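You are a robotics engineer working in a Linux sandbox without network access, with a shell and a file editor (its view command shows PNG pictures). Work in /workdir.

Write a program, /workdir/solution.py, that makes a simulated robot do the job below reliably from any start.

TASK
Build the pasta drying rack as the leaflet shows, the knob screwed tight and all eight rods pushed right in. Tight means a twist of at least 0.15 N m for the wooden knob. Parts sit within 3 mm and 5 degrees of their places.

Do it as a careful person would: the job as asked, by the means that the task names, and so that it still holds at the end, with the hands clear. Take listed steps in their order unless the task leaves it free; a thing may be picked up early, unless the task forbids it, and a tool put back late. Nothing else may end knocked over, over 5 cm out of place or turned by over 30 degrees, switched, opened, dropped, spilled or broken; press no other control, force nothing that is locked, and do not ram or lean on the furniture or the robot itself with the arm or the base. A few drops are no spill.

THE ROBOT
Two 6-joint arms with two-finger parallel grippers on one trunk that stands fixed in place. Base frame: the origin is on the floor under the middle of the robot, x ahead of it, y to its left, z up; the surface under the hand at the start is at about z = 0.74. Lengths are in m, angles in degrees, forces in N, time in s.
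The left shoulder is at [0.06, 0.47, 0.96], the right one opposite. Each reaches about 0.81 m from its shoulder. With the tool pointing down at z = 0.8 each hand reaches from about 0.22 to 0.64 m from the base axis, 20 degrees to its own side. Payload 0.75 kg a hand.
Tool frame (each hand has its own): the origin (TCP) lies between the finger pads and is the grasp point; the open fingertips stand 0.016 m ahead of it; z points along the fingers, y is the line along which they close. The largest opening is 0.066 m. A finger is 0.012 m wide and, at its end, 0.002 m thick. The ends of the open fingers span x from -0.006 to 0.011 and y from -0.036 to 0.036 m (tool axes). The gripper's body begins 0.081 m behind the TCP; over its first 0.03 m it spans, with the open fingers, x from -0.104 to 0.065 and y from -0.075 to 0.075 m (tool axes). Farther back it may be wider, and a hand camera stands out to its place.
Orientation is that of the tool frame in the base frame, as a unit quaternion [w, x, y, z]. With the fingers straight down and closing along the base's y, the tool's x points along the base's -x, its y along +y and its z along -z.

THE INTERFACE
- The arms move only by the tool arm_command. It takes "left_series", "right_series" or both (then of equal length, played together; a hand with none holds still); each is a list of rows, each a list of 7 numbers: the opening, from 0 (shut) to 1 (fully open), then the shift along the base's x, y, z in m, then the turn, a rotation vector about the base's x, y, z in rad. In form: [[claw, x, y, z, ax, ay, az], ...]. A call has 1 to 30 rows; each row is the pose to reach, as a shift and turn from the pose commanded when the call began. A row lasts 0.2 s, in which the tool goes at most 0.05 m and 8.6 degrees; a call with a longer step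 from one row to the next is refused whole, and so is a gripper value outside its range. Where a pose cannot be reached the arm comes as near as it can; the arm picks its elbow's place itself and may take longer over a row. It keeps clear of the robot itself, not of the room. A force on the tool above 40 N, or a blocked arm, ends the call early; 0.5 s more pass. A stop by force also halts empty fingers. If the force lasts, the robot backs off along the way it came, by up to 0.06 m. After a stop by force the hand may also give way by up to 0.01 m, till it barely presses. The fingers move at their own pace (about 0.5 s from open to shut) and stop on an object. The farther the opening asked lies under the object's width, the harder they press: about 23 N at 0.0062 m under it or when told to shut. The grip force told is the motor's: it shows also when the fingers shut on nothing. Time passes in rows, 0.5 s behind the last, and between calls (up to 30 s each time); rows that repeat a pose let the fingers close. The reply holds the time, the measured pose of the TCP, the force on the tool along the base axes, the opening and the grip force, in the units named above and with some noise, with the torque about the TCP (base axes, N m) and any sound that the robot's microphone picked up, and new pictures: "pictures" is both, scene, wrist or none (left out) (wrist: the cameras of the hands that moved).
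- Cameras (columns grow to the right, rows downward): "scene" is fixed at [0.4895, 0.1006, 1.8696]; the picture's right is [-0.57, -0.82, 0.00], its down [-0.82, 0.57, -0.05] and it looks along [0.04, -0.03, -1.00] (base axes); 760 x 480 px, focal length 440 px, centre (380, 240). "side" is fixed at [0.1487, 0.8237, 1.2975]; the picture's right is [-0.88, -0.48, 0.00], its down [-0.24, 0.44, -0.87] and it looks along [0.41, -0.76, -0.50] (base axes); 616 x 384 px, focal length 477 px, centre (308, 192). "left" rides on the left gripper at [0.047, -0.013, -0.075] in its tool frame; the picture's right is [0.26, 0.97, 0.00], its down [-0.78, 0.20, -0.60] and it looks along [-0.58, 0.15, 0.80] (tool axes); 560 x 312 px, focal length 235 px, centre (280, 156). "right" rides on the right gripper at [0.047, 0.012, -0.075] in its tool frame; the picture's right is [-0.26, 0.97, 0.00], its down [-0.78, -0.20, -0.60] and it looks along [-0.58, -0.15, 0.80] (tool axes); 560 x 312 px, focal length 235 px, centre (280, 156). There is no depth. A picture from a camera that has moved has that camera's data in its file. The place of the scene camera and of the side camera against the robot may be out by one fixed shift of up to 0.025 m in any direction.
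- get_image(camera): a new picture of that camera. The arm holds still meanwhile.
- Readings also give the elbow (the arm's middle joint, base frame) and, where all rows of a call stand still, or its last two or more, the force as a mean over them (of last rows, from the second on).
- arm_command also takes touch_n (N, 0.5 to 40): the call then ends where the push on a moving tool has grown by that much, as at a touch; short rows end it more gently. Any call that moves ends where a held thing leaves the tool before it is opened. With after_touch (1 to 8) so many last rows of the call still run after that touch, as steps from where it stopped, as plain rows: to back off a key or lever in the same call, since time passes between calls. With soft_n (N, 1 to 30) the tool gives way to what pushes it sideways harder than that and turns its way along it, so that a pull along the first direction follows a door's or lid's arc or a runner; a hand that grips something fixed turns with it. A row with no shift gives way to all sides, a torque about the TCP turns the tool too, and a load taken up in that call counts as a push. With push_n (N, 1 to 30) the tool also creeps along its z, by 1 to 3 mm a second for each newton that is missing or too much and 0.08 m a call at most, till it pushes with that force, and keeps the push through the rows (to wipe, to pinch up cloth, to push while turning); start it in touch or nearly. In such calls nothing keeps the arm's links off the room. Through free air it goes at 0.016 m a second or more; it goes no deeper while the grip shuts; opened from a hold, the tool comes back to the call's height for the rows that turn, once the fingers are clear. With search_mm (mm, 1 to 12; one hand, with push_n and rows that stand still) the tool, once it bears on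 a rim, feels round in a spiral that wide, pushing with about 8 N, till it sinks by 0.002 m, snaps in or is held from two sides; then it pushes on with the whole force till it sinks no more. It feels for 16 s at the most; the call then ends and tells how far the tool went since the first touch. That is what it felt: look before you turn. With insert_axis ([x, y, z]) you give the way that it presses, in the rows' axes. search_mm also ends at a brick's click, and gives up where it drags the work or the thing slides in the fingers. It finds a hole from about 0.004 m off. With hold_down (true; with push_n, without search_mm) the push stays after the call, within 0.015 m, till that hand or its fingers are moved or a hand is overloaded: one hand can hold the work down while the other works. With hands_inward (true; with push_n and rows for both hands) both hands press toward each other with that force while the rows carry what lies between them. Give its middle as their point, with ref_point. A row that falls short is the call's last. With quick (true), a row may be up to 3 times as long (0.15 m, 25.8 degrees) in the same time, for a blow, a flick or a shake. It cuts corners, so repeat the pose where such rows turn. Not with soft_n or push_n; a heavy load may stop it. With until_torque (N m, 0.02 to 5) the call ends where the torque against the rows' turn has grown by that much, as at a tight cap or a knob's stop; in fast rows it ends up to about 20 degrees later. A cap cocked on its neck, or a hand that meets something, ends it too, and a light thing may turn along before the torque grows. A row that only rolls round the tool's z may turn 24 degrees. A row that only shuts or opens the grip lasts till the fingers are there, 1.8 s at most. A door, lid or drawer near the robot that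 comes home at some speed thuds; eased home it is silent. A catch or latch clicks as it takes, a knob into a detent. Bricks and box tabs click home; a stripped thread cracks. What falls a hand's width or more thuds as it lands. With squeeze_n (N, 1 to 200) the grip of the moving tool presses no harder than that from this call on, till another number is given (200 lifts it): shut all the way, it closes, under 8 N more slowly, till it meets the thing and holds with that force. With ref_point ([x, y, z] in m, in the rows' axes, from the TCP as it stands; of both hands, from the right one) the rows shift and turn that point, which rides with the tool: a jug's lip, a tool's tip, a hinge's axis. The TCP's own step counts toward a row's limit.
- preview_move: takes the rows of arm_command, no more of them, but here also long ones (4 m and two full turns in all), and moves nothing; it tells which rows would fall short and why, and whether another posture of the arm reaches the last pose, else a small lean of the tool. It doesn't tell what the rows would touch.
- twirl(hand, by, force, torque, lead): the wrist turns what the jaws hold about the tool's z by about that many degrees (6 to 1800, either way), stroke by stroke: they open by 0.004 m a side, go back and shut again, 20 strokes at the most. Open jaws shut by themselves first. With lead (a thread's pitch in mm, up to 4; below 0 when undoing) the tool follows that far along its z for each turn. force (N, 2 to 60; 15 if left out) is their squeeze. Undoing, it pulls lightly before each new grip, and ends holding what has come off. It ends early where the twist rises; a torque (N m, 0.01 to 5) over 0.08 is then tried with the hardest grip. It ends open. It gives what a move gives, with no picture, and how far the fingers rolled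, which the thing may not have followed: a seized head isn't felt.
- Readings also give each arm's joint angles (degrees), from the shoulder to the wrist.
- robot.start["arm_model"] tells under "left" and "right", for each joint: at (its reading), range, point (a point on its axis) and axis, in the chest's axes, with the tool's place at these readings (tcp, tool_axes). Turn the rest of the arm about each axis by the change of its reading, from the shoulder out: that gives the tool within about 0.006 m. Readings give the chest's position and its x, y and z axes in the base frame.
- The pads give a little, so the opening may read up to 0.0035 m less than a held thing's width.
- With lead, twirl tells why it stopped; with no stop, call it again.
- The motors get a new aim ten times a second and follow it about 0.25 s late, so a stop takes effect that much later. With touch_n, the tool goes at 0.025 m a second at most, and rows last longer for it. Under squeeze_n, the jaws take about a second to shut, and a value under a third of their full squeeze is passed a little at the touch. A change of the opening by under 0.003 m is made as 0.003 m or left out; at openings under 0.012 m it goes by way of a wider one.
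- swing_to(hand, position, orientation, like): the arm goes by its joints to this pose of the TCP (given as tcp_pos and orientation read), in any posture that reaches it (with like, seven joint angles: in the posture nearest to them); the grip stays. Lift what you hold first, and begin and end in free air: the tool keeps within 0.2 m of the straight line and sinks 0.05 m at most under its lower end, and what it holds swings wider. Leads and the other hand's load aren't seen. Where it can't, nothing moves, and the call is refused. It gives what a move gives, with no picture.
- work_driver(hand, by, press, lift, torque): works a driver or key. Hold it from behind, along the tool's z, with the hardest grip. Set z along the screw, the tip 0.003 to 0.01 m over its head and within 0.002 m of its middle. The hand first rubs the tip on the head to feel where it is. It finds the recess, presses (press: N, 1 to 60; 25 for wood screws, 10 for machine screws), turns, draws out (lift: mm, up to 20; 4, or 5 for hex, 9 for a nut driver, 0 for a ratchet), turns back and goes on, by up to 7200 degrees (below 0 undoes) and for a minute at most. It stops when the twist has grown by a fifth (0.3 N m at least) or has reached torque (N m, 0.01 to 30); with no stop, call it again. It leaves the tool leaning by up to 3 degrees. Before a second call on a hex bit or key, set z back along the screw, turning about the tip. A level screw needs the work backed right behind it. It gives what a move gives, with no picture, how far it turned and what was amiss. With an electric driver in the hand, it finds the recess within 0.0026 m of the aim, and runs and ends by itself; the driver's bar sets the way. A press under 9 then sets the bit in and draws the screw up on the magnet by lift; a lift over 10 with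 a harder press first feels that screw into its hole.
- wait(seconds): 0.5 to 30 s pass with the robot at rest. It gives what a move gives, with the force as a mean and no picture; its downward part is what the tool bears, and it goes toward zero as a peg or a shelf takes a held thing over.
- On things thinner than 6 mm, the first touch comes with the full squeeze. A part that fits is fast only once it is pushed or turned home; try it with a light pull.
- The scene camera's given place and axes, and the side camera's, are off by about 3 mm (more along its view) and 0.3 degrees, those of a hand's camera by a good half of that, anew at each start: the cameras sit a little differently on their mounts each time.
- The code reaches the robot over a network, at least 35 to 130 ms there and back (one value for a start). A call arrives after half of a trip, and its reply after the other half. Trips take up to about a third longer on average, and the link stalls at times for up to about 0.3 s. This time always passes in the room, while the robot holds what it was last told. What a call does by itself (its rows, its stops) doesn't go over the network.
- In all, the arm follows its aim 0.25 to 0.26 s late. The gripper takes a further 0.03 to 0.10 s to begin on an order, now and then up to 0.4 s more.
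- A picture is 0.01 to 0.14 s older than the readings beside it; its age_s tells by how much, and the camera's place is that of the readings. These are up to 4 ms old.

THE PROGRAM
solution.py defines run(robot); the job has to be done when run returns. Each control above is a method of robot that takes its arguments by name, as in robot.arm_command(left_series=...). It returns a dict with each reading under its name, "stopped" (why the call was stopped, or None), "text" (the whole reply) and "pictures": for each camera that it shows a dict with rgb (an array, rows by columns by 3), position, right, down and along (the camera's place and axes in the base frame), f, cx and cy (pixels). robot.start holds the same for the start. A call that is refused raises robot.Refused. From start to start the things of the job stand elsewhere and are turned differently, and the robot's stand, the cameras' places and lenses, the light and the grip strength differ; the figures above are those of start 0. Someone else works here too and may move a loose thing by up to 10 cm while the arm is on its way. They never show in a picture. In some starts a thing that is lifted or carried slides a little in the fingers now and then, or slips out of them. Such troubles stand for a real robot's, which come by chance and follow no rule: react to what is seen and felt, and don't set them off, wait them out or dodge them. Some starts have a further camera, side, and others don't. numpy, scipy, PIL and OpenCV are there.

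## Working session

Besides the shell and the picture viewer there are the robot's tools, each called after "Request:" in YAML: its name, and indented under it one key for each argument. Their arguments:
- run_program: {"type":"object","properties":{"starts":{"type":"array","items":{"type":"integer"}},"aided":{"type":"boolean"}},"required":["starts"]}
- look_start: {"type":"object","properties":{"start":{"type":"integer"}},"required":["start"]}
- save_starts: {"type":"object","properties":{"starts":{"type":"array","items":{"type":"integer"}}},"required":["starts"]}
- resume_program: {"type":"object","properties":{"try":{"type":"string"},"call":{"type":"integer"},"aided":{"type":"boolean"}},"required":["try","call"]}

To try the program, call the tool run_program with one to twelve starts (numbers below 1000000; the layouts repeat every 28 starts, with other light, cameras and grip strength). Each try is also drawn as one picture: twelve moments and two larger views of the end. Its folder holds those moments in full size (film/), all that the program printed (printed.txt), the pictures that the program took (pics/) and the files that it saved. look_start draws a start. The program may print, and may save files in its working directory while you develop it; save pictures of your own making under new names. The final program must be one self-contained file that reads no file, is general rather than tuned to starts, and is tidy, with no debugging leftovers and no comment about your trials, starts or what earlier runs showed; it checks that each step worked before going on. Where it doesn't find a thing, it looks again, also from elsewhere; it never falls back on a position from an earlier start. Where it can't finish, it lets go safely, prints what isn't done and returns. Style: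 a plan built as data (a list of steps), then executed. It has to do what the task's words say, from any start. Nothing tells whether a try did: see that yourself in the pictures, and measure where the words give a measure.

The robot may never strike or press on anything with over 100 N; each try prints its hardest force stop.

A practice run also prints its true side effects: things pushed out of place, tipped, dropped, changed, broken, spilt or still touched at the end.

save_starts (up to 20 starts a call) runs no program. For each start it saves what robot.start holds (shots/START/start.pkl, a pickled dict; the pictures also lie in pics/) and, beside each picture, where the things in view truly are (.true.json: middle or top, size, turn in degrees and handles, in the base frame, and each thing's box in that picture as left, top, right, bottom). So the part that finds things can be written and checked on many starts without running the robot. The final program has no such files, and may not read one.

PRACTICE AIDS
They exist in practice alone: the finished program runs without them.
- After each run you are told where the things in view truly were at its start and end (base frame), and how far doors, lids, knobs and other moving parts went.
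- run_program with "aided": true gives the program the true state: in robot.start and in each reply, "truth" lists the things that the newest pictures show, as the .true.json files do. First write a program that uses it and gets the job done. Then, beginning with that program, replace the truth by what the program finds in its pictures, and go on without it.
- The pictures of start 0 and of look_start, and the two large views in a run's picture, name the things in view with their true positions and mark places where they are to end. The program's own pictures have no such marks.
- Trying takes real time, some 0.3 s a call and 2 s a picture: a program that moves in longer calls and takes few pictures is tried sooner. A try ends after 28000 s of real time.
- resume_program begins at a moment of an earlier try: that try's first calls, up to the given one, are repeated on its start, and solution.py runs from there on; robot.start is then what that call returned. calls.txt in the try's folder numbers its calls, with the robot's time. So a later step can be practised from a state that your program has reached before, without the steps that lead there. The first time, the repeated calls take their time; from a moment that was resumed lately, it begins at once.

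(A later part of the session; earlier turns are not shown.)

```bash
cd /workdir; cat dev/src/35_space.py dev/src/40_world.py
```

```text
# ---------------------------------------------------------------- keeping clear of things

def span(x, y, z):
    """A box from its limits in mm."""
    limits = np.array([sorted(x), sorted(y), sorted(z)]) / 1000
    return Pose(limits.mean(1)), (limits[:, 1] - limits[:, 0]) / 2


HAND_BODY = [span((-27, 27), (-76, 76), (-108, -78)), span((-33, 33), (-35, 35), (-215, -108)),
             span((-108, -52), (-24, 24), (-150, -96)), span((-52, -27), (-15, 15), (-150, -112)),
             span((27, 66), (-25, 25), (-104, -72))]
FINGER = [((-25, 25), (5, 29), (-78, -30)), ((-18, 17), (1, 22), (-30, -8)), ((-12, 12), (0, 14), (-8, 8)),
          ((-8, 8), (0, 8), (8, 15)), ((-6, 6), (0, 4), (15, 20))]


def finger_boxes(opening):
    return [span(x, side * (np.array(y) + opening * 500), z) for side in (1, -1) for x, y, z in FINGER]


def limb(a, b, half):
    z = unit(b - a)
    y = unit([-z[1], z[0] + 1e-9, 0])
    return Pose((a + b) / 2, np.array([skew(y) @ z, y, z]).T), np.array([half, half, norm(b - a) / 2 + 0.02])


def arm_boxes(arm, q, opening):
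    """Boxes round the upper arm, the forearm, the hand's body and its fingers."""
    tool, points, _ = arm.chain.frames(q)
    points = points + arm.shift
    return [limb(points[1], points[2], 0.05), limb(points[2], points[3], 0.038)] + \
        placed(tool.shifted(arm.shift), HAND_BODY + finger_boxes(opening))


def stacked(boxes):
    return np.array([at.p for at, _ in boxes]), np.array([at.R for at, _ in boxes]), np.array([half for _, half in boxes])


def gaps_between(mine, theirs, most=0.08):
    """For each box of one stack, a lower bound on its distance from another stack; below 0 they overlap."""
    (p, R, a), (o, S, b) = mine, theirs
    beyond = np.maximum(np.abs(np.einsum("mij,nmi->nmj", S, p[:, None] - o)) - b, 0)
    i, j = np.nonzero(np.linalg.norm(beyond, axis=2) - np.linalg.norm(a, axis=1)[:, None] < most)
    A, B = R[i].transpose(0, 2, 1), S[j].transpose(0, 2, 1)
    crossed = A[:, :, None, [1, 2, 0]] * B[:, None, :, [2, 0, 1]] - A[:, :, None, [2, 0, 1]] * B[:, None, :, [1, 2, 0]]
    axes = np.concatenate([A, B, unit(crossed.reshape(-1, 9, 3) + 1e-9)], 1)
    apart = np.abs(axes @ (o[j] - p[i])[..., None]) - np.abs(axes @ R[i]) @ a[i][..., None] - np.abs(axes @ S[j]) @ b[j][..., None]
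    gaps = np.full(len(p), most)
    np.minimum.at(gaps, i, apart.max(1)[:, 0])
    return gaps


class Space:
    """The room that one arm has, with its fingers at an opening and perhaps a load."""

    SWEEP = np.array([0.65, 0.65, 0.5, 0.25, 0.3, 0.15])

    def __init__(self, arm, opening, obstacles, load=()):
        self.arm = arm
        self.kit = stacked([(at, half + 0.006) for at, half in HAND_BODY] + finger_boxes(opening) + list(load))
        self.obstacles = stacked(obstacles)
        self.low = np.maximum(arm.chain.low + 7 * DEG, np.array([-100, -70, 18, -180, 12, -180]) * DEG) + arm.zero
        self.high = np.minimum(arm.chain.high - DEG, np.array([100, 90, 155, 168, 114, 168]) * DEG) + arm.zero

    def gaps(self, q):
        tool, points, axes = self.arm.chain.frames(q)
        points = points + self.arm.shift
        limbs = stacked([limb(points[1], points[2], 0.056), limb(points[2], points[3], 0.044)])
        kit = tool(self.kit[0]) + self.arm.shift, tool.R @ self.kit[1], self.kit[2]
        off_waist_axis = (points[3] - points[0]) @ np.cross(axes[1], UP) - 0.07
        return np.r_[gaps_between([np.concatenate(pair) for pair in zip(limbs, kit)], self.obstacles), off_waist_axis]

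    def gap(self, q):
        return self.gaps(q).min()

    def awkward(self, q):
        """How near the joints are to a straight wrist, a straight elbow or their limits."""
        shortfalls = np.r_[(30 * DEG - q[4]) / (10 * DEG), (58 * DEG - q[2]) / (14 * DEG),
                           1 - np.minimum(q - self.low, self.high - q) / (15 * DEG)]
        return float((np.maximum(shortfalls, 0) ** 2).sum())

    def rate(self, poses, least=0.0015, limit=np.inf):
        """The cost of passing through the poses, and the joint angles at each; or None."""
        chain = list(itertools.takewhile(self.allows, map(self.arm.posture, poses)))
        if len(chain) < len(poses) or np.abs(np.diff(chain, axis=0)).max(initial=0) > 1.3:
            return None
        cost = max(map(self.awkward, chain))
        if cost >= limit:
            return None
        gaps = np.min([self.gaps(q) for q in chain], 0)
        cost += (max(0, 0.02 - gaps[:2 + len(HAND_BODY)].min()) / 0.01) ** 2
        return (cost, chain) if gaps.min() > least and cost < limit else None

    def allows(self, q):
        return q is not None and bool(np.all(q > self.low) and np.all(q < self.high))

    def length(self, a, b):
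        return np.linalg.norm((b - a) * self.SWEEP, axis=-1)

    def advance(self, a, b, margin):
        """The share of the way from a to b that keeps the margin."""
        length, share, good = max(self.length(a, b), 1e-6), 0.0, 0.0
        while True:
            spare = self.gap(a + (b - a) * share) - margin(a + (b - a) * share)
            if spare < 0 or share == 1:
                return good if spare < 0 else 1.0
            good, share = share, min(1.0, share + max(0.7 * spare, 0.008) / length)

    def route(self, start, goal):
        """Joint angles to pass, in straight joint moves, with as much clearance as is to be had."""
        for clearance, growth, effort in ((0.025, 0.12, 250), (0.018, 0.05, 300), (0.01, 0.02, 600)):
            path = self.grow(start, goal, clearance, growth, effort)
            if path:
                return path
        raise Trouble(f"the {self.arm.name} arm finds no free way")

    def grow(self, start, goal, clearance, growth, effort):
        """A route by two random trees that grow together; or None."""
        ends = [(q, self.gap(q) - 0.002) for q in (start, goal)]

        def margin(q):
            return min(clearance, *(gap + growth * self.length(q, end) for end, gap in ends))

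        def cleared(a, b):
            return self.advance(a, b, margin) == 1

        if cleared(start, goal):
            return [start, goal]
        random = np.random.default_rng(1)
        trees = [[[start]], [[goal]]]
        for count in range(effort):
            grown, other = trees[count % 2], trees[1 - count % 2]
            middle = start + (goal - start) * random.random()
            aim = middle + random.normal(size=6) * random.uniform(0.02, 0.1 + count / 1000) / self.SWEEP
            aim, tips = np.clip(aim - (0, 0.15, 0, 0, 0, 0), self.low, self.high), []
            for tree in (grown, other):
                branch = tree[int(np.argmin(self.length(np.array([way[-1] for way in tree]), aim)))]
                share = self.advance(branch[-1], aim, margin)
                if share == 0:
                    break
                aim = branch[-1] + (aim - branch[-1]) * share
                tree.append(branch + [aim])
                tips.append(tree[-1])
            if len(tips) == 2 and share == 1:
                path = tips[0] + tips[1][-2::-1]
                return self.shortened(path if count % 2 == 0 else path[::-1], cleared, random)
        return None

    def shortened(self, path, cleared, random):
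        for _ in range(40):
            if len(path) > 2:
                i, j = sorted(random.choice(len(path) - 1, 2, replace=False))
                a, b = (path[k] + (path[k + 1] - path[k]) * np.clip(random.uniform(-0.5, 1.5), 0, 1) for k in (i, j))
                if cleared(a, b):
                    path = path[:i + 1] + [a, b] + path[j + 1:]
                    path = path[:1] + [q for before, q in zip(path, path[1:]) if self.length(before, q) > 1e-9]
        kept = path[:1]
        for q, after in zip(path[1:], path[2:]):
            if not cleared(kept[-1], after):
                kept.append(q)
        return kept + path[-1:]

    def travel(self, path):
        arm, run = self.arm, []
        for a, b in zip(path, path[1:]):
            count = int(max(self.length(a, b) / 0.04, np.abs(b - a).max() / (7 * DEG))) + 1
            run += [a + (b - a) * (i + 1) / count for i in range(count)]
        arm.force = np.zeros(3)
        arm.follow(run)
        if np.abs(arm.q - arm.aim).max() > 12 * DEG:
            arm.rest()
            raise Trouble(f"the {arm.name} arm was held up on its way")


# ---------------------------------------------------------------- what the robot knows of the room

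TABLE = 0.74
FURNITURE = [span((100, 1400), (-1200, 1200), (300, 1000 * TABLE)), span((-300, 190), (-700, 700), (300, 850))]
VIEW_JITTER, VIEW_ERROR = spread(0.6, 0.6, 0.13, 0.13), spread(1.5, 1.5, 0.25, 0.25)
GRIP_DEPTH = 0.008
PLAY = {"post": spread(0.2, 0.4, 0.7, 1.0), "pale hub": spread(0.25, 0.4, 0.5, 1.2), "dark hub": spread(0.25, 0.5, 0.5, 1.2),
        "spacer": spread(0.25, 0.4, 0.5, 1.2), "knob": spread(0.5, 2, 2, 0)}
DROOP = 2.3 * DEG


def camera_pose(picture):
    U, _, V = np.linalg.svd(np.array([picture["right"], picture["down"], picture["along"]], float).T)
    return Pose(picture["position"], U @ V)


class Thing:
    """A thing on the table, or carried by a hand or another thing, from which its place then counts."""

    def __init__(self, name, place):
        self.name, self.place, self.carrier, self.seat = name, place, None, None
        self.missing, self.tumbled, self.entered, self.order = False, False, False, None
        self.kind = name.rstrip("0123456789 ")
        self.shape = SHAPES[self.kind]

    @property
    def pose(self):
        return self.place if self.carrier is None else self.carrier.pose @ self.place

    @property
    def arm(self):
        return self.carrier if isinstance(self.carrier, Arm) else None

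    def rests_on(self, other):
        return self is other or isinstance(self.carrier, Thing) and self.carrier.rests_on(other)

    def pose_in(self, view):
        return view.tools[self.arm.name] @ self.place if self.arm else self.pose

    def hand_over(self, carrier, seat=None):
        pose = self.pose
        self.carrier, self.seat, self.entered = carrier, seat, False
        self.place = pose if carrier is None else carrier.pose.inv() @ pose

    def freedom(self, wide):
        """The unknown of its place, and how that moves it; 'wide' widens the ways in which it can slide."""
        if self.arm:
            swivel = 2.0 * wide if self.kind == "knob" else 0.7
            slide = 0.05 if self.entered else 1.5 * wide
            unknown = Unknown(np.r_[np.array([slide, 0.5, slide]) / 1000, np.array([swivel, 1.5 * wide, swivel]) * DEG])
            return unknown, carried(self.place.shifted(-GRIP_DEPTH * UP))
        if self.carrier is None:
            height, tip = (2 * wide, 1.5 * wide) if self.tumbled else (0.8, 0.7 if self.kind == "post" else 0.3)
            spin = min(wide * max(1.0, 0.05 / self.shape.bulk[0][1].max()), 15)
            return Unknown(spread(2 * wide, height, tip, spin)), carried(Pose(R=self.place.R))
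        if self.kind == "rod":
            out, down = unit(self.seat.p * (1, 1, 0)), -np.sign(self.carrier.pose.R[2, 2]) * UP
            tip = Pose(self.seat.p - out * ROD_LENGTH / 2, np.c_[down, np.cross(out, down), out])
            unknown = Unknown(np.r_[np.array([0.3, 0.2, 2 * wide]) / 1000, np.array([1.5, 0.7, 0]) * DEG])
            change, resting = carried(tip.inv() @ self.seat), tip @ Pose(R=ry(DROOP)) @ tip.inv() @ self.seat
        else:
            unknown = Unknown(PLAY[self.kind] * ((1, 1, 1, wide, wide, 1) if self.kind == "post" else (1, 1, wide, 1, 1, 1)))
            change, resting = np.eye(6), self.seat
        unknown.expected = np.linalg.solve(change, self.place.step_to(resting))
        return unknown, change


class Shot:
    """A picture with the joint readings of its moment."""

    def __init__(self, world, name, picture):
        self.name, self.picture = name, picture
        self.joints = {hand: arm.read_q() for hand, arm in world.arms.items()}
        self.openings = {hand: arm.opening for hand, arm in world.arms.items()}
        if name in HANDS:
            chain, q = world.arms[name].chain, self.joints[name]
            tool, read = camera_pose(picture) @ world.told_mounts[name].inv(), chain.pose(q)
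            J = chain.jacobian(q, read.p)
            miss = np.r_[tool.p - read.p, rotvec(tool.R @ read.R.T)]
            self.joints[name] = q + J.T @ np.linalg.solve(J @ J.T + 1e-4 * np.eye(6), miss)


class World:
    """Where the cameras and the things are."""

    def __init__(self, link):
        self.link = link
        self.arms = {hand: Arm(link, hand) for hand in HANDS}
        pictures = link.reading["pictures"]
        self.told_mounts = {hand: arm.read_pose().inv() @ camera_pose(pictures[hand]) for hand, arm in self.arms.items()}
        self.mounts = dict(self.told_mounts)
        self.overhead = camera_pose(pictures["scene"])
        self.things = {}

    def all(self, kind):
        return [thing for thing in self.things.values() if thing.kind == kind]

    def nearest_arm(self, point):
        return min(self.arms.values(), key=lambda arm: norm(arm.chain.shoulder - point))

    def other(self, arm):
        return next(other for other in self.arms.values() if other is not arm)

    def held(self, arm):
        return [thing for thing in self.things.values() if thing.arm is arm]

    def shoot(self, name):
        return Shot(self, name, self.link.call("get_image", camera=name)["pictures"][name])

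    def view(self, shot):
        """The shot as the present calibration explains it."""
        joints = {hand: shot.joints[hand] + arm.zero for hand, arm in self.arms.items()}
        tools = {hand: arm.chain.pose(joints[hand]).shifted(arm.shift) for hand, arm in self.arms.items()}
        view = View(shot.picture, tools[shot.name] @ self.mounts[shot.name] if shot.name in HANDS else self.overhead)
        view.name, view.tools, view.joints = shot.name, tools, joints
        for hand, arm in self.arms.items():
            if hand == shot.name:
                view.mask_fingers(tools[hand], shot.openings[hand])
            else:
                view.solids += arm_boxes(arm, joints[hand], shot.openings[hand])
        return view

    def look(self, name):
        return self.view(self.shoot(name))

    def screened(self, view, sought):
        """The view in which all things but the sought ones only hide what is behind them."""
        view = copy.copy(view)
        view.solids = view.solids + [box for thing in self.things.values() if thing not in sought and not thing.missing
                                     for box in placed(thing.pose_in(view), thing.shape.solids)]
        return view

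    def sighting(self, view, camera, guesses):
        return self.screened(view, guesses), camera, [(thing.name, thing.shape, guess) for thing, guess in guesses.items()]

    def locate(self, views, things, wide=1.0):
        """Fits the things to the views, as the first view's arm has it; the fit's 'places' are the result."""
        things = list(things)
        for thing in things:
            if isinstance(thing.carrier, Thing) and thing.carrier not in things:
                things.append(thing.carrier)
        guesses = {thing: Guess(thing.place, terms=[thing.freedom(wide)]) for thing in things}
        for thing, guess in guesses.items():
            guess.parent = guesses.get(thing.carrier)
        sightings = []
        for view in views:
            here = {thing: Guess(thing.place, None, Guess(view.tools[thing.arm.name]), guess.terms) if thing.arm else guess
                    for thing, guess in guesses.items()}
            sightings.append(self.sighting(view, Guess(view.camera, None if view is views[0] else VIEW_ERROR), here))
        fit = Fit(sightings).search()
        fit.places = {thing: guess.relative() for thing, guess in guesses.items()}
        note("locate", [v.name for v in views], wide, {t.name: (round(fit.match.get(t.name, 0), 2), round(fit.seen.get(t.name, 0)), (g.terms[0][0].value / spread(1, 1, 1, 1)).round(1).tolist()) for t, g in guesses.items()})
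        keep_fit(fit, "locate")
        return fit

    def see(self, views, wanted, others=(), wides=(1.0, 4.0)):
        """Updates the things' places from the views; tells whether the wanted ones were found."""
        for wide in wides:
            fit = self.locate(views, [*wanted, *others], wide)
            if all(fit.match.get(thing.name, 0) > 0.5 and fit.seen[thing.name] > 10 for thing in wanted):
                for thing, place in fit.places.items():
                    thing.place = place
                for view, (_, camera, _) in zip(views, fit.sightings):
                    view.camera = camera.pose()
                return True
        return False

    def gauge(self, views, rod):
        """Updates a rod in its hub from views of the rack; tells whether they show how far it stands out."""
        unknown, change = rod.freedom(3)
        guess = Guess(rod.place, None, Guess(rod.carrier.pose), [(unknown, change)])
        fit = Fit([self.sighting(view, Guess(view.camera), {rod: guess}) for view in views]).search()
        note("gauge", rod.name, round(fit.match.get(rod.name, 0), 2), round(np.sqrt(unknown.doubt[2, 2]) * 1e3, 2), round(norm(guess.relative().p[:2]) * 1e3, 1))
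        keep_fit(fit, "gauge")
        if fit.match.get(rod.name, 0) < 0.5:
            return False
        rod.place = guess.relative()
        return unknown.doubt[2, 2] < 0.00065 ** 2

    def obstacles(self, arm, ignore=(), other_at=None):
        """Boxes round all that the arm has to keep clear of."""
        other = self.other(arm)
        boxes = FURNITURE + [box for thing in self.things.values() if not thing.arm and thing not in ignore
                             for box in placed(thing.pose, thing.shape.bulk)]
        for q in [other.aim] if other_at is None else other_at:
            boxes += [(at, half + 0.006) for at, half in arm_boxes(other, q, other.opening)]
            boxes += [box for thing in self.held(other) for box in placed(other.tool(q) @ thing.place, thing.shape.bulk)]
        return boxes

    def space(self, arm, ignore=(), opening=None, other_at=None):
        load = [box for thing in self.held(arm) if thing not in ignore for box in placed(thing.place, thing.shape.bulk)]
        return Space(arm, arm.opening if opening is None else opening, self.obstacles(arm, ignore, other_at), load)

    def travel(self, arm, q):
        """Moves the arm to the joint angles, and the other arm out of its way first."""
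        if self.space(arm).gap(q) < min(0.02, self.space(arm, other_at=[]).gap(q)):
            self.park(self.other(arm))
        try:
            path = self.space(arm).route(arm.aim, q)
        except Trouble:
            self.park(self.other(arm))
            path = self.space(arm).route(arm.aim, q)
        self.space(arm).travel(path)

    def park(self, arm):
        """Draws the arm back to its own side, out of the overhead camera's way."""
        pose = Pose((0.27, arm.chain.shoulder[1] * 1.1, 1.08), tool_axes(-arm.chain.sense * 15 * DEG, 30 * DEG))
        q, space = arm.solve(pose), self.space(arm)
        if np.abs(q - arm.aim).max() > 6 * DEG:
            space.travel(space.route(arm.aim, q))

    def sight(self, arm, point, azimuth, tilt, roll, distance):
        """Takes a picture with the hand's camera from about this direction, or None where the arm has no room."""
        space, side = self.space(arm), arm.chain.sense
        for farther, steeper in itertools.product((0, 0.04, 0.08), (0, 12, 24, 36)):
            R = tool_axes(heading(point - arm.chain.shoulder) + side * azimuth * DEG, (tilt + steeper) * DEG, side * roll * DEG)
            q = arm.posture(Pose(point - R @ (-0.04, 0, distance + farther), R))
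            if space.allows(q) and q[4] > 20 * DEG and space.gap(q) > 0.05:
                self.travel(arm, q)
                return self.shoot(arm.name)
        return None
```

```bash
cd /workdir; cat dev/src/60_hands.py
```

```text
# ---------------------------------------------------------------- choosing grasps and postures

WIDTHS = {"post": 2 * POST_HALF, "pale hub": 2 * HUB_HALF, "dark hub": 2 * HUB_HALF, "spacer": 2 * SPACER_HALF,
          "knob": 0.032, "rod": 2 * ROD_RADIUS}
GRIP_POINTS = {"post": (0.08, 0.115, 0.148), "pale hub": (HUB_HEIGHT / 2,), "dark hub": (HUB_HEIGHT / 2,),
               "spacer": (SPACER_HEIGHT / 2,), "knob": (0.021,), "rod": (-0.025, 0.0, 0.025)}
STRETCHES = {"post": [(0, 0, 0), (3, 9, 0), (3, -9, 0), (6, 18, 0), (6, -18, 0)],
             "spacer": [(0, 0, 0), (3, 15, 0), (3, -15, 0)], "knob": [(0, 0, 0), (1, 0, 0.004), (3, 0, 0.007)],
             "pale hub": [(0, 0, 0), (1, 0, 0.011), (3, 0, 0.021)], "dark hub": [(0, 0, 0), (1, 0, 0.011), (3, 0, 0.021)]}
HOOKING = {"foot": (FOOT_HEIGHT - 0.009, 10, 13), "pale hub": (HUB_HEIGHT - 0.006, 4, 3), "dark hub": (HUB_HEIGHT - 0.006, 4, 3)}
STAND_OFF = 0.055
POST_LEAN = 1.9 * DEG


def open_for(thing):
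    return min(FULL_OPENING, WIDTHS[thing.kind] + (0.02 if thing.kind == "rod" else 0.035))


def backed(tool, distance):
    return tool.shifted(-distance * tool.R[:, 2])


def grasps(thing):
    """Poses of the tool, in the thing's axes, that close the fingers level on it, each with a cost."""
    pose, axis = thing.pose, thing.pose.R[:, 2]
    if thing.kind not in ("rod", "knob"):
        across = [side * pose.R[:, i] for side in (1, -1) for i in (0, 1) if abs(pose.R[2, i]) < 0.5]
    elif abs(axis[2]) > 0.9:
        across = [rz(angle * DEG)[:, 0] for angle in range(0, 360, 15)]
    else:
        across = [side * unit(np.cross(UP, axis)) for side in (1, -1)]
    tilts = [tilt for tilt in range(-90, 91, 5) if tilt % 10 == 0 or 30 < abs(tilt) < 60]
    palm = stacked(HAND_BODY)
    for square_on, height, tilt, (cost, twist, short) in itertools.product(
            across, GRIP_POINTS[thing.kind], tilts, STRETCHES.get(thing.kind, [(0, 0, 0)])):
        y = rz(twist * DEG) @ square_on
        ahead = unit(np.cross(y, UP))
        z = ahead * np.sin(tilt * DEG) - UP * np.cos(tilt * DEG)
        z = unit(z - y * (y @ z))
        tool = backed(Pose(pose((0, 0, height)) - short * np.sign(tilt) * ahead, np.c_[np.cross(y, z), y, z]), GRIP_DEPTH)
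        floor = TABLE + (0.0075 if thing.kind == "rod" and pose.p[2] > TABLE + 0.013 else 0.0035)
        lowest = tool([(x, 0, 0.02) for x in (-0.006, 0.006)] + [(x, 0, 0.008) for x in (-0.012, 0.012)])[:, 2].min()
        grasp = pose.inv() @ tool.shifted(max(0, floor - lowest) * UP)
        if thing.kind not in ("rod", "post") or gaps_between(palm, stacked(placed(grasp.inv(), thing.shape.bulk))).min() > 0.008:
            yield cost, grasp


def squared(kind, place):
    """A thing's place in the tool once the closing fingers have centred it and turned it flat against them."""
    y = place.R[1]
    flat = unit(y * (1, 1, 0)) if kind in ("rod", "knob") else np.sign(y) * (np.abs(y) == np.abs(y).max())
    centre = place.local(GRIP_DEPTH * UP)[2] * UP
    R = place.R @ turn(np.cross(flat, y))
    return Pose(place(centre) * (1, 0, 1) - R @ centre, R)


def before(thing, tool, distance):
    """The tool that far from the thing on its way there, which is a steep way for what lies on the table."""
    away = -tool.R[:, 2]
    if thing.pose.p[2] < TABLE + 0.025:
        away = unit(away * (1, 1, 0) + UP * max(away[2], 1.7 * norm(away[:2])))
    return tool.shifted(distance * away)


def pick_tools(thing, grasp):
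    """The tool's poses before, at and after the pick."""
    tool = thing.pose @ grasp
    return [before(thing, tool, STAND_OFF), tool] + [tool.shifted(0.05 * UP)] * (thing.carrier is None)


def hook_tool(arm, thing, point):
    """The steepest pose with the shut fingertips in the thing's hole when the thing is at the point; or None."""
    for tilt in np.arange(0, 56, 2) * DEG:
        R = tool_axes(heading(point - arm.chain.shoulder), tilt)
        tool = Pose(point + HOOKING[thing.kind][0] * UP - R @ (0.007 * np.sin(tilt), 0, 0.021), R)
        q = arm.posture(tool)
        if q is not None and abs(q[3]) < 1 and q[2] > 42 * DEG and q[1] < 67 * DEG:
            return tool
    return None


class Joint:
    """Where a thing goes: its possible seats on a carrier, the mouth, the way in and how far it goes."""

    def __init__(self, carrier, seats, mouth, way, depth, tilt=None, witnesses=()):
        self.carrier, self.seats, self.depth, self.tilt = carrier, seats, depth, tilt
        self.mouth, self.way = np.array(mouth, float), np.array(way, float)
        self.witnesses = list(witnesses) or [carrier]
        self.level = abs(self.inward[2]) < 0.5

    @property
    def inward(self):
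        return self.carrier.pose.R @ self.way

    @property
    def opening(self):
        return self.carrier.pose(self.mouth)

    def beyond(self, course):
        """How far the carrier has been pushed past where the course has it."""
        return (self.carrier.pose.p - course.carrier.pose.p) @ course.inward

    def tool(self, seat, grasp, short=0.0):
        """The tool's pose when the thing is that far short of its seat."""
        return (self.carrier.pose @ seat @ grasp).shifted(-short * self.inward)

    def tools(self, seat, grasp):
        home = self.tool(seat, grasp)
        return [self.tool(seat, grasp, self.depth + 0.024), home, backed(home, 0.04)]

    def tip(self, seat):
        """The point of the thing that goes in first, in its own axes."""
        return seat.local(self.mouth + self.depth * self.way)

    def misfit(self, thing, seat):
        """How far the thing is short of its seat, how far its tip is off to the side, and its slant."""
        wanted = self.carrier.pose @ seat
        miss = thing.pose(self.tip(seat)) - wanted(self.tip(seat))
        slant = rotvec(thing.pose.R @ wanted.R.T)
        if thing.kind in ("rod", "knob"):
            slant = np.cross(thing.pose.R[:, 2], wanted.R[:, 2])
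        return -miss @ self.inward, norm(np.cross(miss, self.inward)), norm(slant)

    def course(self, lift=0.0):
        """The joint as it lies under the push: a level push leans the post as far as its socket lets it."""
        if not self.level:
            return self
        hub, post, way = self.carrier.pose, self.carrier.carrier.pose, unit(self.inward * (1, 1, 0))
        corner = np.abs(way @ post.R[:, :2]).sum()
        lean = (corner * POST_LEAN - way @ post.R[:, 2]) * np.cross(UP, way)
        leaned = hub.swung(post.p + corner * POST_HALF * way, lean).shifted(lift * UP)
        give = (leaned(self.mouth) - hub(self.mouth)) @ way
        return Joint(Thing(self.carrier.name, leaned), self.seats, self.mouth - give * self.way, self.way, self.depth + give)

    def dislike(self, tool):
        """How badly the hand's own camera sees the joint."""
        if self.level:
            x, _, z = tool.local(self.carrier.pose(self.mouth + self.depth * self.way))
            return min(3.0, ((np.arctan2(0.047 - x, z + 0.075) - 45 * DEG) / (20 * DEG)) ** 2)
        return 0.0 if self.tilt is None else ((np.arctan2(-tool.R[2, 0], -tool.R[2, 2]) - self.tilt) / (25 * DEG)) ** 2

    def bad_side(self, direction):
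        """How badly the joint is seen from the direction."""
        return ((np.arcsin(-direction @ self.inward) - 20 * DEG) / (22 * DEG)) ** 2


class Planner:
    """Chooses how to hold things and from where to watch; 'whim' varies the choice after a mishap."""

    def __init__(self, world):
        self.world, self.whim, self.random = world, 0.0, np.random.default_rng(2)

    def chance(self):
        return self.whim * self.random.random()

    def seat(self, space, joint, grasp, limit=40.0, least=0.0015):
        """The cheapest (cost, seat, joint angles) for a thing held like this; or None."""
        best = None
        for seat in joint.seats:
            tools = joint.tools(seat, grasp)
            dislike = joint.dislike(tools[1]) + self.chance()
            rated = dislike < limit and space.rate(tools, least, limit - dislike)
            if rated:
                limit = rated[0] + dislike
                best = limit, seat, rated[1]
        return best

    def grasp(self, thing, joint, arms, limit=25.0):
        """The cheapest (cost, arm, grasp) that suits the pick and, if one is given, the joint; or None."""
        best = None
        for arm in arms:
            space = self.world.space(arm, [thing], open_for(thing), other_at=[])
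            picks = [(cost, space.rate(pick_tools(thing, grasp), limit=limit - cost), grasp) for cost, grasp in grasps(thing)]
            picks = [(cost + rated[0] + self.chance(), grasp) for cost, rated, grasp in picks if rated]
            for cost, grasp in sorted(picks, key=lambda pick: pick[0]):
                held = squared(thing.kind, grasp.inv()).inv()
                seated = cost < limit and (self.seat(space, joint, held, limit - cost) if joint else [0.0])
                if seated:
                    limit = cost + seated[0]
                    best = limit, arm, grasp
        return best

    def grasp_at(self, thing, place, *conditions):
        """The cheapest grasp if the thing lay at the place."""
        was = thing.carrier, thing.place
        thing.carrier, thing.place = None, place
        choice = self.grasp(thing, *conditions)
        thing.carrier, thing.place = was
        return choice

    def drag(self, thing, points, ignore=()):
        """The arm that can slide the thing through the points, and its joint angles above the first; or None."""
        for arm in sorted(self.world.arms.values(), key=lambda arm: max(norm(point - arm.chain.shoulder) for point in points)):
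            tools = [hook_tool(arm, thing, point) for point in points]
            if all(tools):
                tools = [before(thing, tools[0], 0.07), *tools, before(thing, tools[-1], 0.07)]
                rated = self.world.space(arm, [thing, *ignore], 0.0, other_at=[]).rate(tools, 0.004)
                if rated:
                    return arm, rated[1][0]
        return None

    def vantage(self, watcher, joint, shown, other_at):
        """Joint angles from which the watcher's camera sees each (shape, pose, spot) round that spot; or None."""
        world, point, other = self.world, np.mean([spot for *_, spot in shown], 0), self.world.other(watcher)
        space, view = world.space(watcher, opening=FULL_OPENING, other_at=other_at), world.look(watcher.name)
        solids = arm_boxes(other, other_at[0], other.opening) + [
            box for thing in world.things.values() if not thing.arm for box in placed(thing.pose, thing.shape.solids)]
        mount, choices = world.mounts[watcher.name], []
        for azimuth, tilt, roll, distance in itertools.product(range(-90, 91, 18), range(0, 61, 15), (0, 50, -50),
                                                               (0.06, 0.1, 0.15, 0.21)):
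            R = tool_axes(heading(point - watcher.chain.shoulder) + azimuth * DEG, tilt * DEG, roll * DEG)
            tool = Pose(point - R @ (0.01 - 0.45 * distance, 0, distance), R)
            cost = joint.bad_side(unit(tool(mount.p) - point)) + (distance / 0.12) ** 2 + (roll / 100) ** 2
            cost += sum(8 * (not view.shows(view.project(spot, tool @ mount))) for *_, spot in shown)
            choices.append((cost + self.chance(), tool))
        best, limit = None, 30.0
        for cost, tool in sorted(choices, key=lambda choice: choice[0]):
            rated = cost < limit and space.rate([tool], 0.02, limit - cost)
            if rated:
                eye = tool @ mount
                for shape, pose, spot in shown:
                    points = pose(shape.outline(pose.local(eye.p), 0.02)[0])
                    points = points[np.linalg.norm(points - spot, axis=1) < 0.05]
                    lost = hidden(eye.p, points, solids) | ~view.shows(view.project(points, eye))
                    cost += 6 * (lost.mean() if len(points) else 1)
                if cost + rated[0] < limit:
                    best, limit = rated[1][0], cost + rated[0]
        note("vantage", watcher.name, round(float(limit), 1))
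        return best

    def free_places(self, thing, near, shunned=()):
        """Places on the table with room round them for the thing, the nearest to the point first."""
        world, resting = self.world, restings(thing.kind)[0]
        boxes = stacked(list(shunned) + FURNITURE[1:] + [box for other in world.things.values() if other is not thing
                                                         and not other.arm for box in placed(other.pose, other.shape.bulk)])
        low, high = sorted(rest.pose.p[1] for rest in world.all("rest"))
        places = [Pose((x, y, TABLE), rz(self.random.uniform(-np.pi, np.pi))) @ resting
                  for x in np.arange(0.28, 0.66, 0.025) for y in np.arange(low - 0.15, high + 0.15, 0.025)]
        rooms = [gaps_between(stacked(placed(place, thing.shape.bulk)), boxes).min() for place in places]
        return sorted((place for place, room in zip(places, rooms) if room > 0.055), key=lambda place: norm(place.p - near))
```

```bash
cd /workdir; cat dev/src/70_rack.py dev/src/90_run.py dev/src/55_lookout.py
```

```text
# ---------------------------------------------------------------- the steps of the job

KNOB_REACH = 0.492
KNOB_LOOSE, KNOB_TIGHT = 0.246, 0.239
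LEVELS = {"pale hub": POST_SHOULDER, "spacer": POST_SHOULDER + HUB_HEIGHT, "dark hub": POST_SHOULDER + HUB_HEIGHT + SPACER_HEIGHT}
TWIST_SOUGHT, TWIST_ENOUGH = 0.28, 0.21
HUBS = ("pale hub", "dark hub")
SMALL_PARTS = ("pale hub", "dark hub", "spacer", "knob")


def symmetries(kind):
    """The poses, in its own axes, in which a part takes up the same room."""
    turns = [Pose(R=rz(angle * DEG)) for angle in range(0, 360, 30 if kind in ("rod", "knob") else 90)]
    if kind in ("post", "knob"):
        return turns
    flip = Pose((0, 0, 2 * GRIP_POINTS[kind][0] * (kind != "rod")), rx(np.pi))
    return turns + [each @ flip for each in turns]


class Rack:
    """What it takes to build the rack."""

    def __init__(self, world):
        self.world, self.hands, self.lookout = world, Hands(world), Lookout(world)

    def survey(self):
        self.lookout.survey()

    def drags(self):
        """Ways (cost, points, small parts in the way, boxes swept) for the foot to come within the knob's reach."""
        world, foot = self.world, self.world.things["foot"]
        others = [thing for thing in world.things.values() if thing is not foot]
        boxes = [(thing, at, half) for thing in others for at, half in placed(thing.pose, thing.shape.bulk)]
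        owners, boxes = np.array([box[0].name for box in boxes]), stacked([box[1:] for box in boxes])
        small, overhang = np.isin(owners, SMALL_PARTS), FOOT_HALF * np.abs(foot.pose.R[0, :2]).sum()
        for arm, radius, angle in itertools.product(world.arms.values(), (0.475, 0.45), range(36, 70, 3)):
            goal = arm.chain.shoulder * (1, 1, 0) + radius * rz(-np.sign(arm.chain.shoulder[1]) * angle * DEG)[:, 0] + TABLE * UP
            if goal[0] - overhang < 0.215:
                continue
            cost = ((level_distance(goal, world.other(arm).chain.shoulder) - 0.58) / 0.05) ** 2
            cost += sum((max(0, 0.3 - level_distance(goal, thing.pose.p)) / 0.06) ** 2 for thing in others if thing.kind in ("rest", "holder"))
            crowding = {thing.name for thing in others if thing.name in SMALL_PARTS and level_distance(goal, thing.pose.p) < 0.15}
            aside = np.cross(UP, unit(goal - foot.pose.p))
            for bend, share in [(0, 0.5), *itertools.product((-0.1, -0.05, 0.05, 0.1), (0.15, 0.5, 0.85))]:
                corners = [foot.pose.p, foot.pose.p + share * (goal - foot.pose.p) + bend * aside, goal]
                points = np.vstack([np.linspace(a, b, 9)[1:] for a, b in zip(corners, corners[1:])])
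                swept = [box for point in points for box in placed(Pose(point, foot.pose.R), foot.shape.bulk)]
                gaps = gaps_between(boxes, stacked(swept))
                now = gaps_between(boxes, stacked(placed(foot.pose, foot.shape.bulk)))
                close = gaps < np.minimum(0.022, now - 0.003)
                if not (close & ~small).any():
                    blockers = [thing for thing in others if thing.name in crowding | set(owners[close])]
                    yield cost + 5 * len(blockers) + 15 * abs(bend) + 3 * norm(goal - foot.pose.p), [corners[0], *points[3::4]], blockers, swept

    def bring_foot(self):
        """Slides the foot to where a hand can turn the knob from straight above."""
        world, foot, planner = self.world, self.world.things["foot"], self.hands.planner
        for _ in range(8):
            self.lookout.review()
            if level_distance(foot.pose.p, world.nearest_arm(foot.pose.p).chain.shoulder) < KNOB_REACH:
                return
            for _, points, blockers, swept in sorted(self.drags(), key=lambda drag: drag[0] + planner.chance()):
                how = planner.drag(foot, points, blockers)
                if how:
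                    break
            else:
                raise Trouble("the foot has no way to come within reach")
            note("drag", how[0].name, np.array(points)[:, :2].round(3).tolist(), [b.name for b in blockers])
            if blockers:
                self.hands.shift(blockers[0], blockers[0].pose.p, [(at, half + 0.02) for at, half in swept])
            else:
                self.hands.drag(foot, points, *how)
            for arm in world.arms.values():
                world.park(arm)
        raise Trouble("the foot does not come within reach")

    def joint(self, name):
        """Where the named part goes."""
        things = self.world.things
        post, stack = things["post"], [things[part] for part in reversed(LEVELS) if things[part].seat is not None]
        if name == "post":
            seats = [Pose((0, 0, FOOT_HEIGHT)) @ each for each in symmetries(name)]
            return Joint(things["foot"], seats, (0, 0, FOOT_HEIGHT), -UP, TENON_LENGTH)
        if name == "knob":
            seats = [Pose((0, 0, KNOB_LOOSE)) @ each for each in symmetries(name)]
            return Joint(post, seats, (0, 0, STUD_TOP), -UP, STUD_TOP - KNOB_LOOSE, 10 * DEG, stack)
        seats = [Pose((0, 0, LEVELS[name]), rz(45 * DEG * (name == "dark hub"))) @ each for each in symmetries(name)]
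        return Joint(post, seats, (0, 0, NECK_TOP), -UP, NECK_TOP - LEVELS[name], 40 * DEG,
                     [post] + [thing for thing in stack if thing.name != name])

    def fit_part(self, name):
        if self.world.things[name].carrier is None:
            self.lookout.review()
        self.hands.join([self.world.things[name]], self.joint(name), self.world.arms.values())

    def twist(self, arm):
        return abs(arm.read("moment")[2])

    def stroke(self, arm, end, snug):
        """Turns the held knob towards the wrist's end angle; gives the twists felt in small steps once it is snug."""
        twists, way = [], np.sign(end - arm.aim[5])
        while (end - arm.aim[5]) * way > 5 * DEG:
            if snug:
                arm.roll(arm.aim[5] + way * 4 * DEG, 4 * DEG)
                twists.append(self.twist(arm))
                if max(twists) > TWIST_SOUGHT or len(twists) > 7 and min(twists[-6:]) > 0.14:
                    break
                snug = len(twists) < 6 or max(twists[-6:]) > 0.14
            else:
                stopped = arm.roll(arm.aim[5] + way * min(50 * DEG, (end - arm.aim[5]) * way), 8 * DEG, until_torque=0.1)
                snug = stopped or self.twist(arm) > 0.15
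                note("turn", round(arm.aim[5] / DEG), stopped, self.twist(arm))
        return twists

    def tighten_knob(self):
        world, knob, joint = self.world, self.world.things["knob"], self.joint("knob")
        if knob.carrier is not joint.carrier:
            self.fit_part("knob")
        arm = world.nearest_arm(knob.pose.p)
        begin, end = arm.zero[5] + np.array([-150, 150]) * DEG * arm.chain.sense

        def grip(height=0.0):
            """The wrist wound back, with the fingers round the knob's rim."""
            point = joint.carrier.pose((0, 0, knob.place.p[2] + 0.029 + height))
            q = arm.solve(Pose(point, tool_axes(heading(point - arm.chain.shoulder), 0)))
            return np.r_[q[:5], begin]

        arm.set_opening(0.048)
        self.hands.post_watcher(arm, joint, (knob.shape, knob.pose, joint.opening), [grip(), grip(0.03), np.r_[grip()[:5], 0], np.r_[grip()[:5], np.pi / 2]])
        world.travel(arm, grip(0.03))
        twists = []
        for stroke in range(16):
            if not self.hands.watch(arm, knob, joint, (1, 3)) and stroke == 0:
                raise Trouble("the knob is not to be seen on the post")
            arm.settle(arm.tool(grip()), 0.0012, tries=3)
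            arm.set_opening(0)
            try:
                if not self.hands.holds(arm, knob):
                    raise Trouble("the fingers did not close on the knob")
                arm.press(arm.target, -2.5 * UP * (knob.place.p[2] > KNOB_LOOSE - 0.002))
                twists = self.stroke(arm, end, bool(twists) and twists[-1] > 0.14)
            finally:
                arm.set_opening(0.048)
            note("stroke", stroke, round(knob.place.p[2] * 1e3, 1), twists, truth_of(world, "knob"), truth_of(world, "foot"))
            knob.seat = Pose((0, 0, max(KNOB_TIGHT, knob.seat.p[2] - 0.0008)), knob.seat.R)
            arm.glide(arm.target.shifted(0.02 * UP))
            if max(twists, default=0) > TWIST_SOUGHT or len(twists) > 7 and np.median(twists[-4:]) > TWIST_ENOUGH:
                self.hands.watch(arm, knob, joint, (1, 3))
                note("tight", knob.place.p * 1e3)
                if knob.place.p[2] > KNOB_TIGHT + 0.0028:
                    raise Trouble("the knob has seized before it is down")
                return
            arm.roll(begin, 20 * DEG)
        raise Trouble("the knob does not come tight")

    def rod_joint(self, hub, hole):
        mouth = rod_hole(hole)
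        seats = [mouth @ Pose((0, 0, ROD_LENGTH / 2 - ROD_DEPTH)) @ each for each in symmetries("rod")]
        witnesses = [hub] + [self.world.things[name] for name in LEVELS if name != hub.name]
        return Joint(hub, seats, mouth.p, -mouth.R[:, 2], ROD_DEPTH, None, witnesses)

    def rod_in(self, hub, hole):
        return next((rod for rod in self.world.all("rod") if rod.carrier is hub
                     and unit(rod.seat.p[:2]) @ rod_hole(hole).R[:2, 2] > 0.9), None)

    def fit_rod(self, name, number):
        """Fills one hole of the hub; the two holes to the left are the left hand's, the others the right's."""
        world, hub = self.world, self.world.things[name]
        if hub.order is None:
            hub.order = sorted(range(4), key=lambda hole: -(hub.pose @ rod_hole(hole)).p[1])
        rank = (0, 3, 1, 2)[number]
        hole, arm = hub.order[rank], world.arms[HANDS[rank // 2]]
        spare = [rod for rod in world.all("rod") if rod.seat is None and not rod.missing]
        spare.sort(key=lambda rod: (world.nearest_arm(rod.pose.p) is not arm, norm(rod.pose.p - hub.pose.p)))
        rod = self.rod_in(hub, hole)
        return self.hands.join([rod] if rod else spare, self.rod_joint(hub, hole), [arm])

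    def inspect(self):
        """Measures every rod again, until none has had to be touched."""
        for _ in range(3):
            if not any([self.fit_rod(hub, number) for number in (0, 2, 1, 3) for hub in HUBS]):
                break

    def recover(self):
        """After a mishap: frees the hands from whatever they are at, and finds what was dropped or moved."""
        world = self.world
        for arm in world.arms.values():
            arm.rest()
            for thing in world.held(arm):
                if not self.hands.holds(arm, thing):
                    thing.hand_over(None)
                    thing.missing = True
            if not world.held(arm):
                arm.set_opening(max(arm.opening, 0.03))
            space = world.space(arm)
            for step in (-0.05 * arm.target.R[:, 2], 0.05 * UP) if space.gap(arm.aim) < 0.01 else ():
                q = arm.posture(arm.target.shifted(step))
                if q is not None and space.gap(q) > space.gap(arm.aim) and np.abs(q - arm.aim).max() < 0.6:
                    arm.glide(arm.tool(q), 0.006)
                    break
        for arm in world.arms.values():
            world.park(arm)
        self.lookout.review()

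    def withdraw(self):
        """Puts down whatever is still held, and takes the hands clear."""
        for arm in self.world.arms.values():
                for thing in self.world.held(arm):
                    self.hands.put_down(arm, thing, thing.pose.p)
            with contextlib.suppress(Trouble):
                self.world.park(arm)


# ---------------------------------------------------------------- the plan

PLAN = [
    ("find the parts", Rack.survey),
    ("bring the foot within reach", Rack.bring_foot),
    ("stand the post in the foot", Rack.fit_part, "post"),
    ("slide the pale hub onto the post", Rack.fit_part, "pale hub"),
    ("slide the spacer onto the post", Rack.fit_part, "spacer"),
    ("slide the dark hub onto the post", Rack.fit_part, "dark hub"),
    ("set the knob on the post", Rack.fit_part, "knob"),
    ("screw the knob tight", Rack.tighten_knob),
    *[(f"push rod {number + 1} into the {hub}", Rack.fit_rod, hub, number)
      for hub in HUBS for number in range(4)],
    ("check the rods", Rack.inspect),
]
ATTEMPTS = 7


def carry_out(rack, action, *arguments):
    """Does one step, with new attempts after mishaps; gives the last trouble if none of them worked."""
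    trouble = None
    for attempt in range(ATTEMPTS):
        rack.hands.planner.whim = min(attempt, 3.0)
        try:
            if trouble and action is not Rack.survey:
                rack.recover()
            action(rack, *arguments)
            return None
        except Exception as error:
            note("TROUBLE", error, "" if isinstance(error, Trouble) else traceback.format_exc())
            trouble = error
    return trouble


def build(rack, plan):
    for index, (title, *step) in enumerate(plan):
        note("STEP", title, rack.world.link.reading["time_s"], round(time.process_time()))
        trouble = carry_out(rack, *step)
        if trouble:
            print(f"Stopped: {trouble}. Not done: " + "; ".join(title for title, *_ in plan[index:]) + ".")
            break
        checkpoint(rack.world, title)
    else:
        print("The rack is built.")
    rack.withdraw()


def run(robot):
    build(Rack(World(Link(robot))), PLAN)


# ---------------------------------------------------------------- finding things, and finding them again

FOUND = 1.05
ON_ITS_SIDE = {"pale hub": HUB_HALF, "dark hub": HUB_HALF, "spacer": SPACER_HALF, "knob": 0.0155,
               "post": POST_HALF, "rod": ROD_RADIUS}


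def restings(kind):
    """The ways in which a thing can lie on a level top."""
    lying = [Pose((0, 0, ON_ITS_SIDE[kind]), ry(np.pi / 2))] if kind in ON_ITS_SIDE else []
    return lying if kind in ("post", "rod") else [Pose()] + lying


def square(point, half):
    return np.clip([point[:2] - half, point[:2] + half], *WORK_AREA)


class Lookout:
    """Keeps track of the things that lie loose on the table."""

    def __init__(self, world):
        self.world = world

    def survey(self):
        world = self.world
        world.things = {}
        for arm in world.arms.values():
            arm.rest()
            world.park(arm)
        overview = world.shoot("scene")
        groups = [(kind, {kind: Pose()}) for kind in ("leaflet", "foot")]
        groups += [("rods on rest", {f"rest {i + 1}": Pose(), **{f"rod {4 * i + j + 1}": ON_REST[j] for j in range(4)}})
                   for i in range(2)]
        groups += [(kind, {kind: Pose()}) for kind in ("spacer", "dark hub", "knob", "pale hub")]
        groups += [("post in holder", {"holder": Pose(), "post": IN_HOLDER})]
        for kind, members in groups:
            quality, pose = Search(world.screened(world.view(overview), ()), kind).best()
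            note("survey", kind, round(quality, 2), pose.p, round(pose.yaw / DEG))
            for name, offset in members.items():
                world.things[name] = Thing(name, pose @ offset)
                world.things[name].missing = quality < FOUND and kind != "leaflet"
        Calibration(world).run(overview)
        for kind, members in groups:
            things = [world.things[name] for name in members]
            if things[0].missing:
                pose, _ = self.hunt(things, [(kind, Pose())])
                for thing, offset in zip(things, members.values()):
                    thing.place, thing.missing = pose @ offset, False

    def heights(self, places):
        """The height of what a thing would lie on at each of the places."""
        heights, points = np.full(len(places), TABLE), np.c_[places, np.full(len(places), TABLE)]
        for kind, half, top in (("rest", (0.065, 0.08), ROD_REST_HEIGHT - ROD_RADIUS), ("foot", FOOT_HALF, FOOT_HEIGHT)):
            for thing in self.world.all(kind):
                heights[np.all(np.abs(thing.pose.local(points)[:, :2]) < half, 1) & (not thing.missing)] = TABLE + top
        return heights

    def search(self, view, things, ways, area=WORK_AREA):
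        """How well the likeliest of the ways (kind, resting) suits the view, its pose and its kind."""
        view = self.world.screened(view, [other for other in self.world.things.values()
                                          if other.kind == "rest" or any(map(other.rests_on, things))])
        found = [(*Search(view, kind, resting).best(area, self.heights), kind) for kind, resting in ways]
        note("search", view.name, [(kind, round(q, 2), pose.p.round(3).tolist()) for q, pose, kind in found])
        return max(found, key=lambda each: each[0])

    def hunt(self, things, ways):
        """Searches from above, then with the hands' cameras from all over the table."""
        world, last = self.world, things[0].pose.p * (1, 1, 0) + TABLE * UP
        for arm in world.arms.values():
            world.park(arm)
        quality, pose, kind = self.search(world.look("scene"), things, ways)
        spots = [np.array([x, y, TABLE]) for x in (0.4, 0.7) for y in (-0.42, -0.14, 0.14, 0.42)]
        for spot in [pose.p, last] + sorted(spots, key=lambda spot: norm(spot - last)):
            arm = world.nearest_arm(spot)
            shot = quality < FOUND and world.sight(world.other(arm) if world.held(arm) else arm, spot, 0, 15, 0, 0.22)
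            if shot:
                quality, pose, kind = self.search(world.view(shot), things, ways, square(spot, 0.22))
        if quality < FOUND:
            raise Trouble(f"the {things[0].name} is nowhere to be seen")
        return pose, kind

    def retrieve(self, thing):
        """Finds a thing that was moved or has fallen."""
        things, ways = [thing], [(thing.kind, resting) for resting in restings(thing.kind)]
        if thing.kind == "post":
            things, ways = things + self.world.all("holder"), ways + [("post in holder", Pose())]
        pose, kind = self.hunt(things, ways)
        if kind == "post in holder":
            things[1].place, pose = pose, pose @ IN_HOLDER
        if kind == "foot":
            pose = pose @ Pose(R=rz(thing.pose.yaw - pose.yaw - wrap(thing.pose.yaw - pose.yaw, np.pi / 2)))
        thing.place, thing.missing, thing.tumbled = pose, False, kind not in ("foot", "post in holder")

    def review(self):
        """Looks from above whether the loose parts are still where they were, and finds those that are not."""
        world = self.world
        view = world.look("scene")
        for thing in world.things.values():
            if thing.carrier is None and thing.kind in COLOURS and thing.kind not in ("leaflet", "rod"):
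                standing = thing.kind == "post" and not thing.tumbled
                things = [world.things["holder"], thing] if standing else [thing]
                pose = things[0].pose
                screened = world.screened(view, [other for other in world.things.values() if any(map(other.rests_on, things))])
                search = Search(screened, "post in holder" if standing else thing.kind, Pose(R=pose.R) if thing.tumbled else Pose())
                if not thing.missing and search.shown(pose.p) > 0.9:
                    quality = search.best(square(pose.p, 0.012), lambda places: pose.p[2])[0]
                    note("review", thing.name, round(quality, 2))
                    thing.missing = quality < 0.8
        for thing in world.things.values():
            if thing.missing:
                self.retrieve(thing)
```

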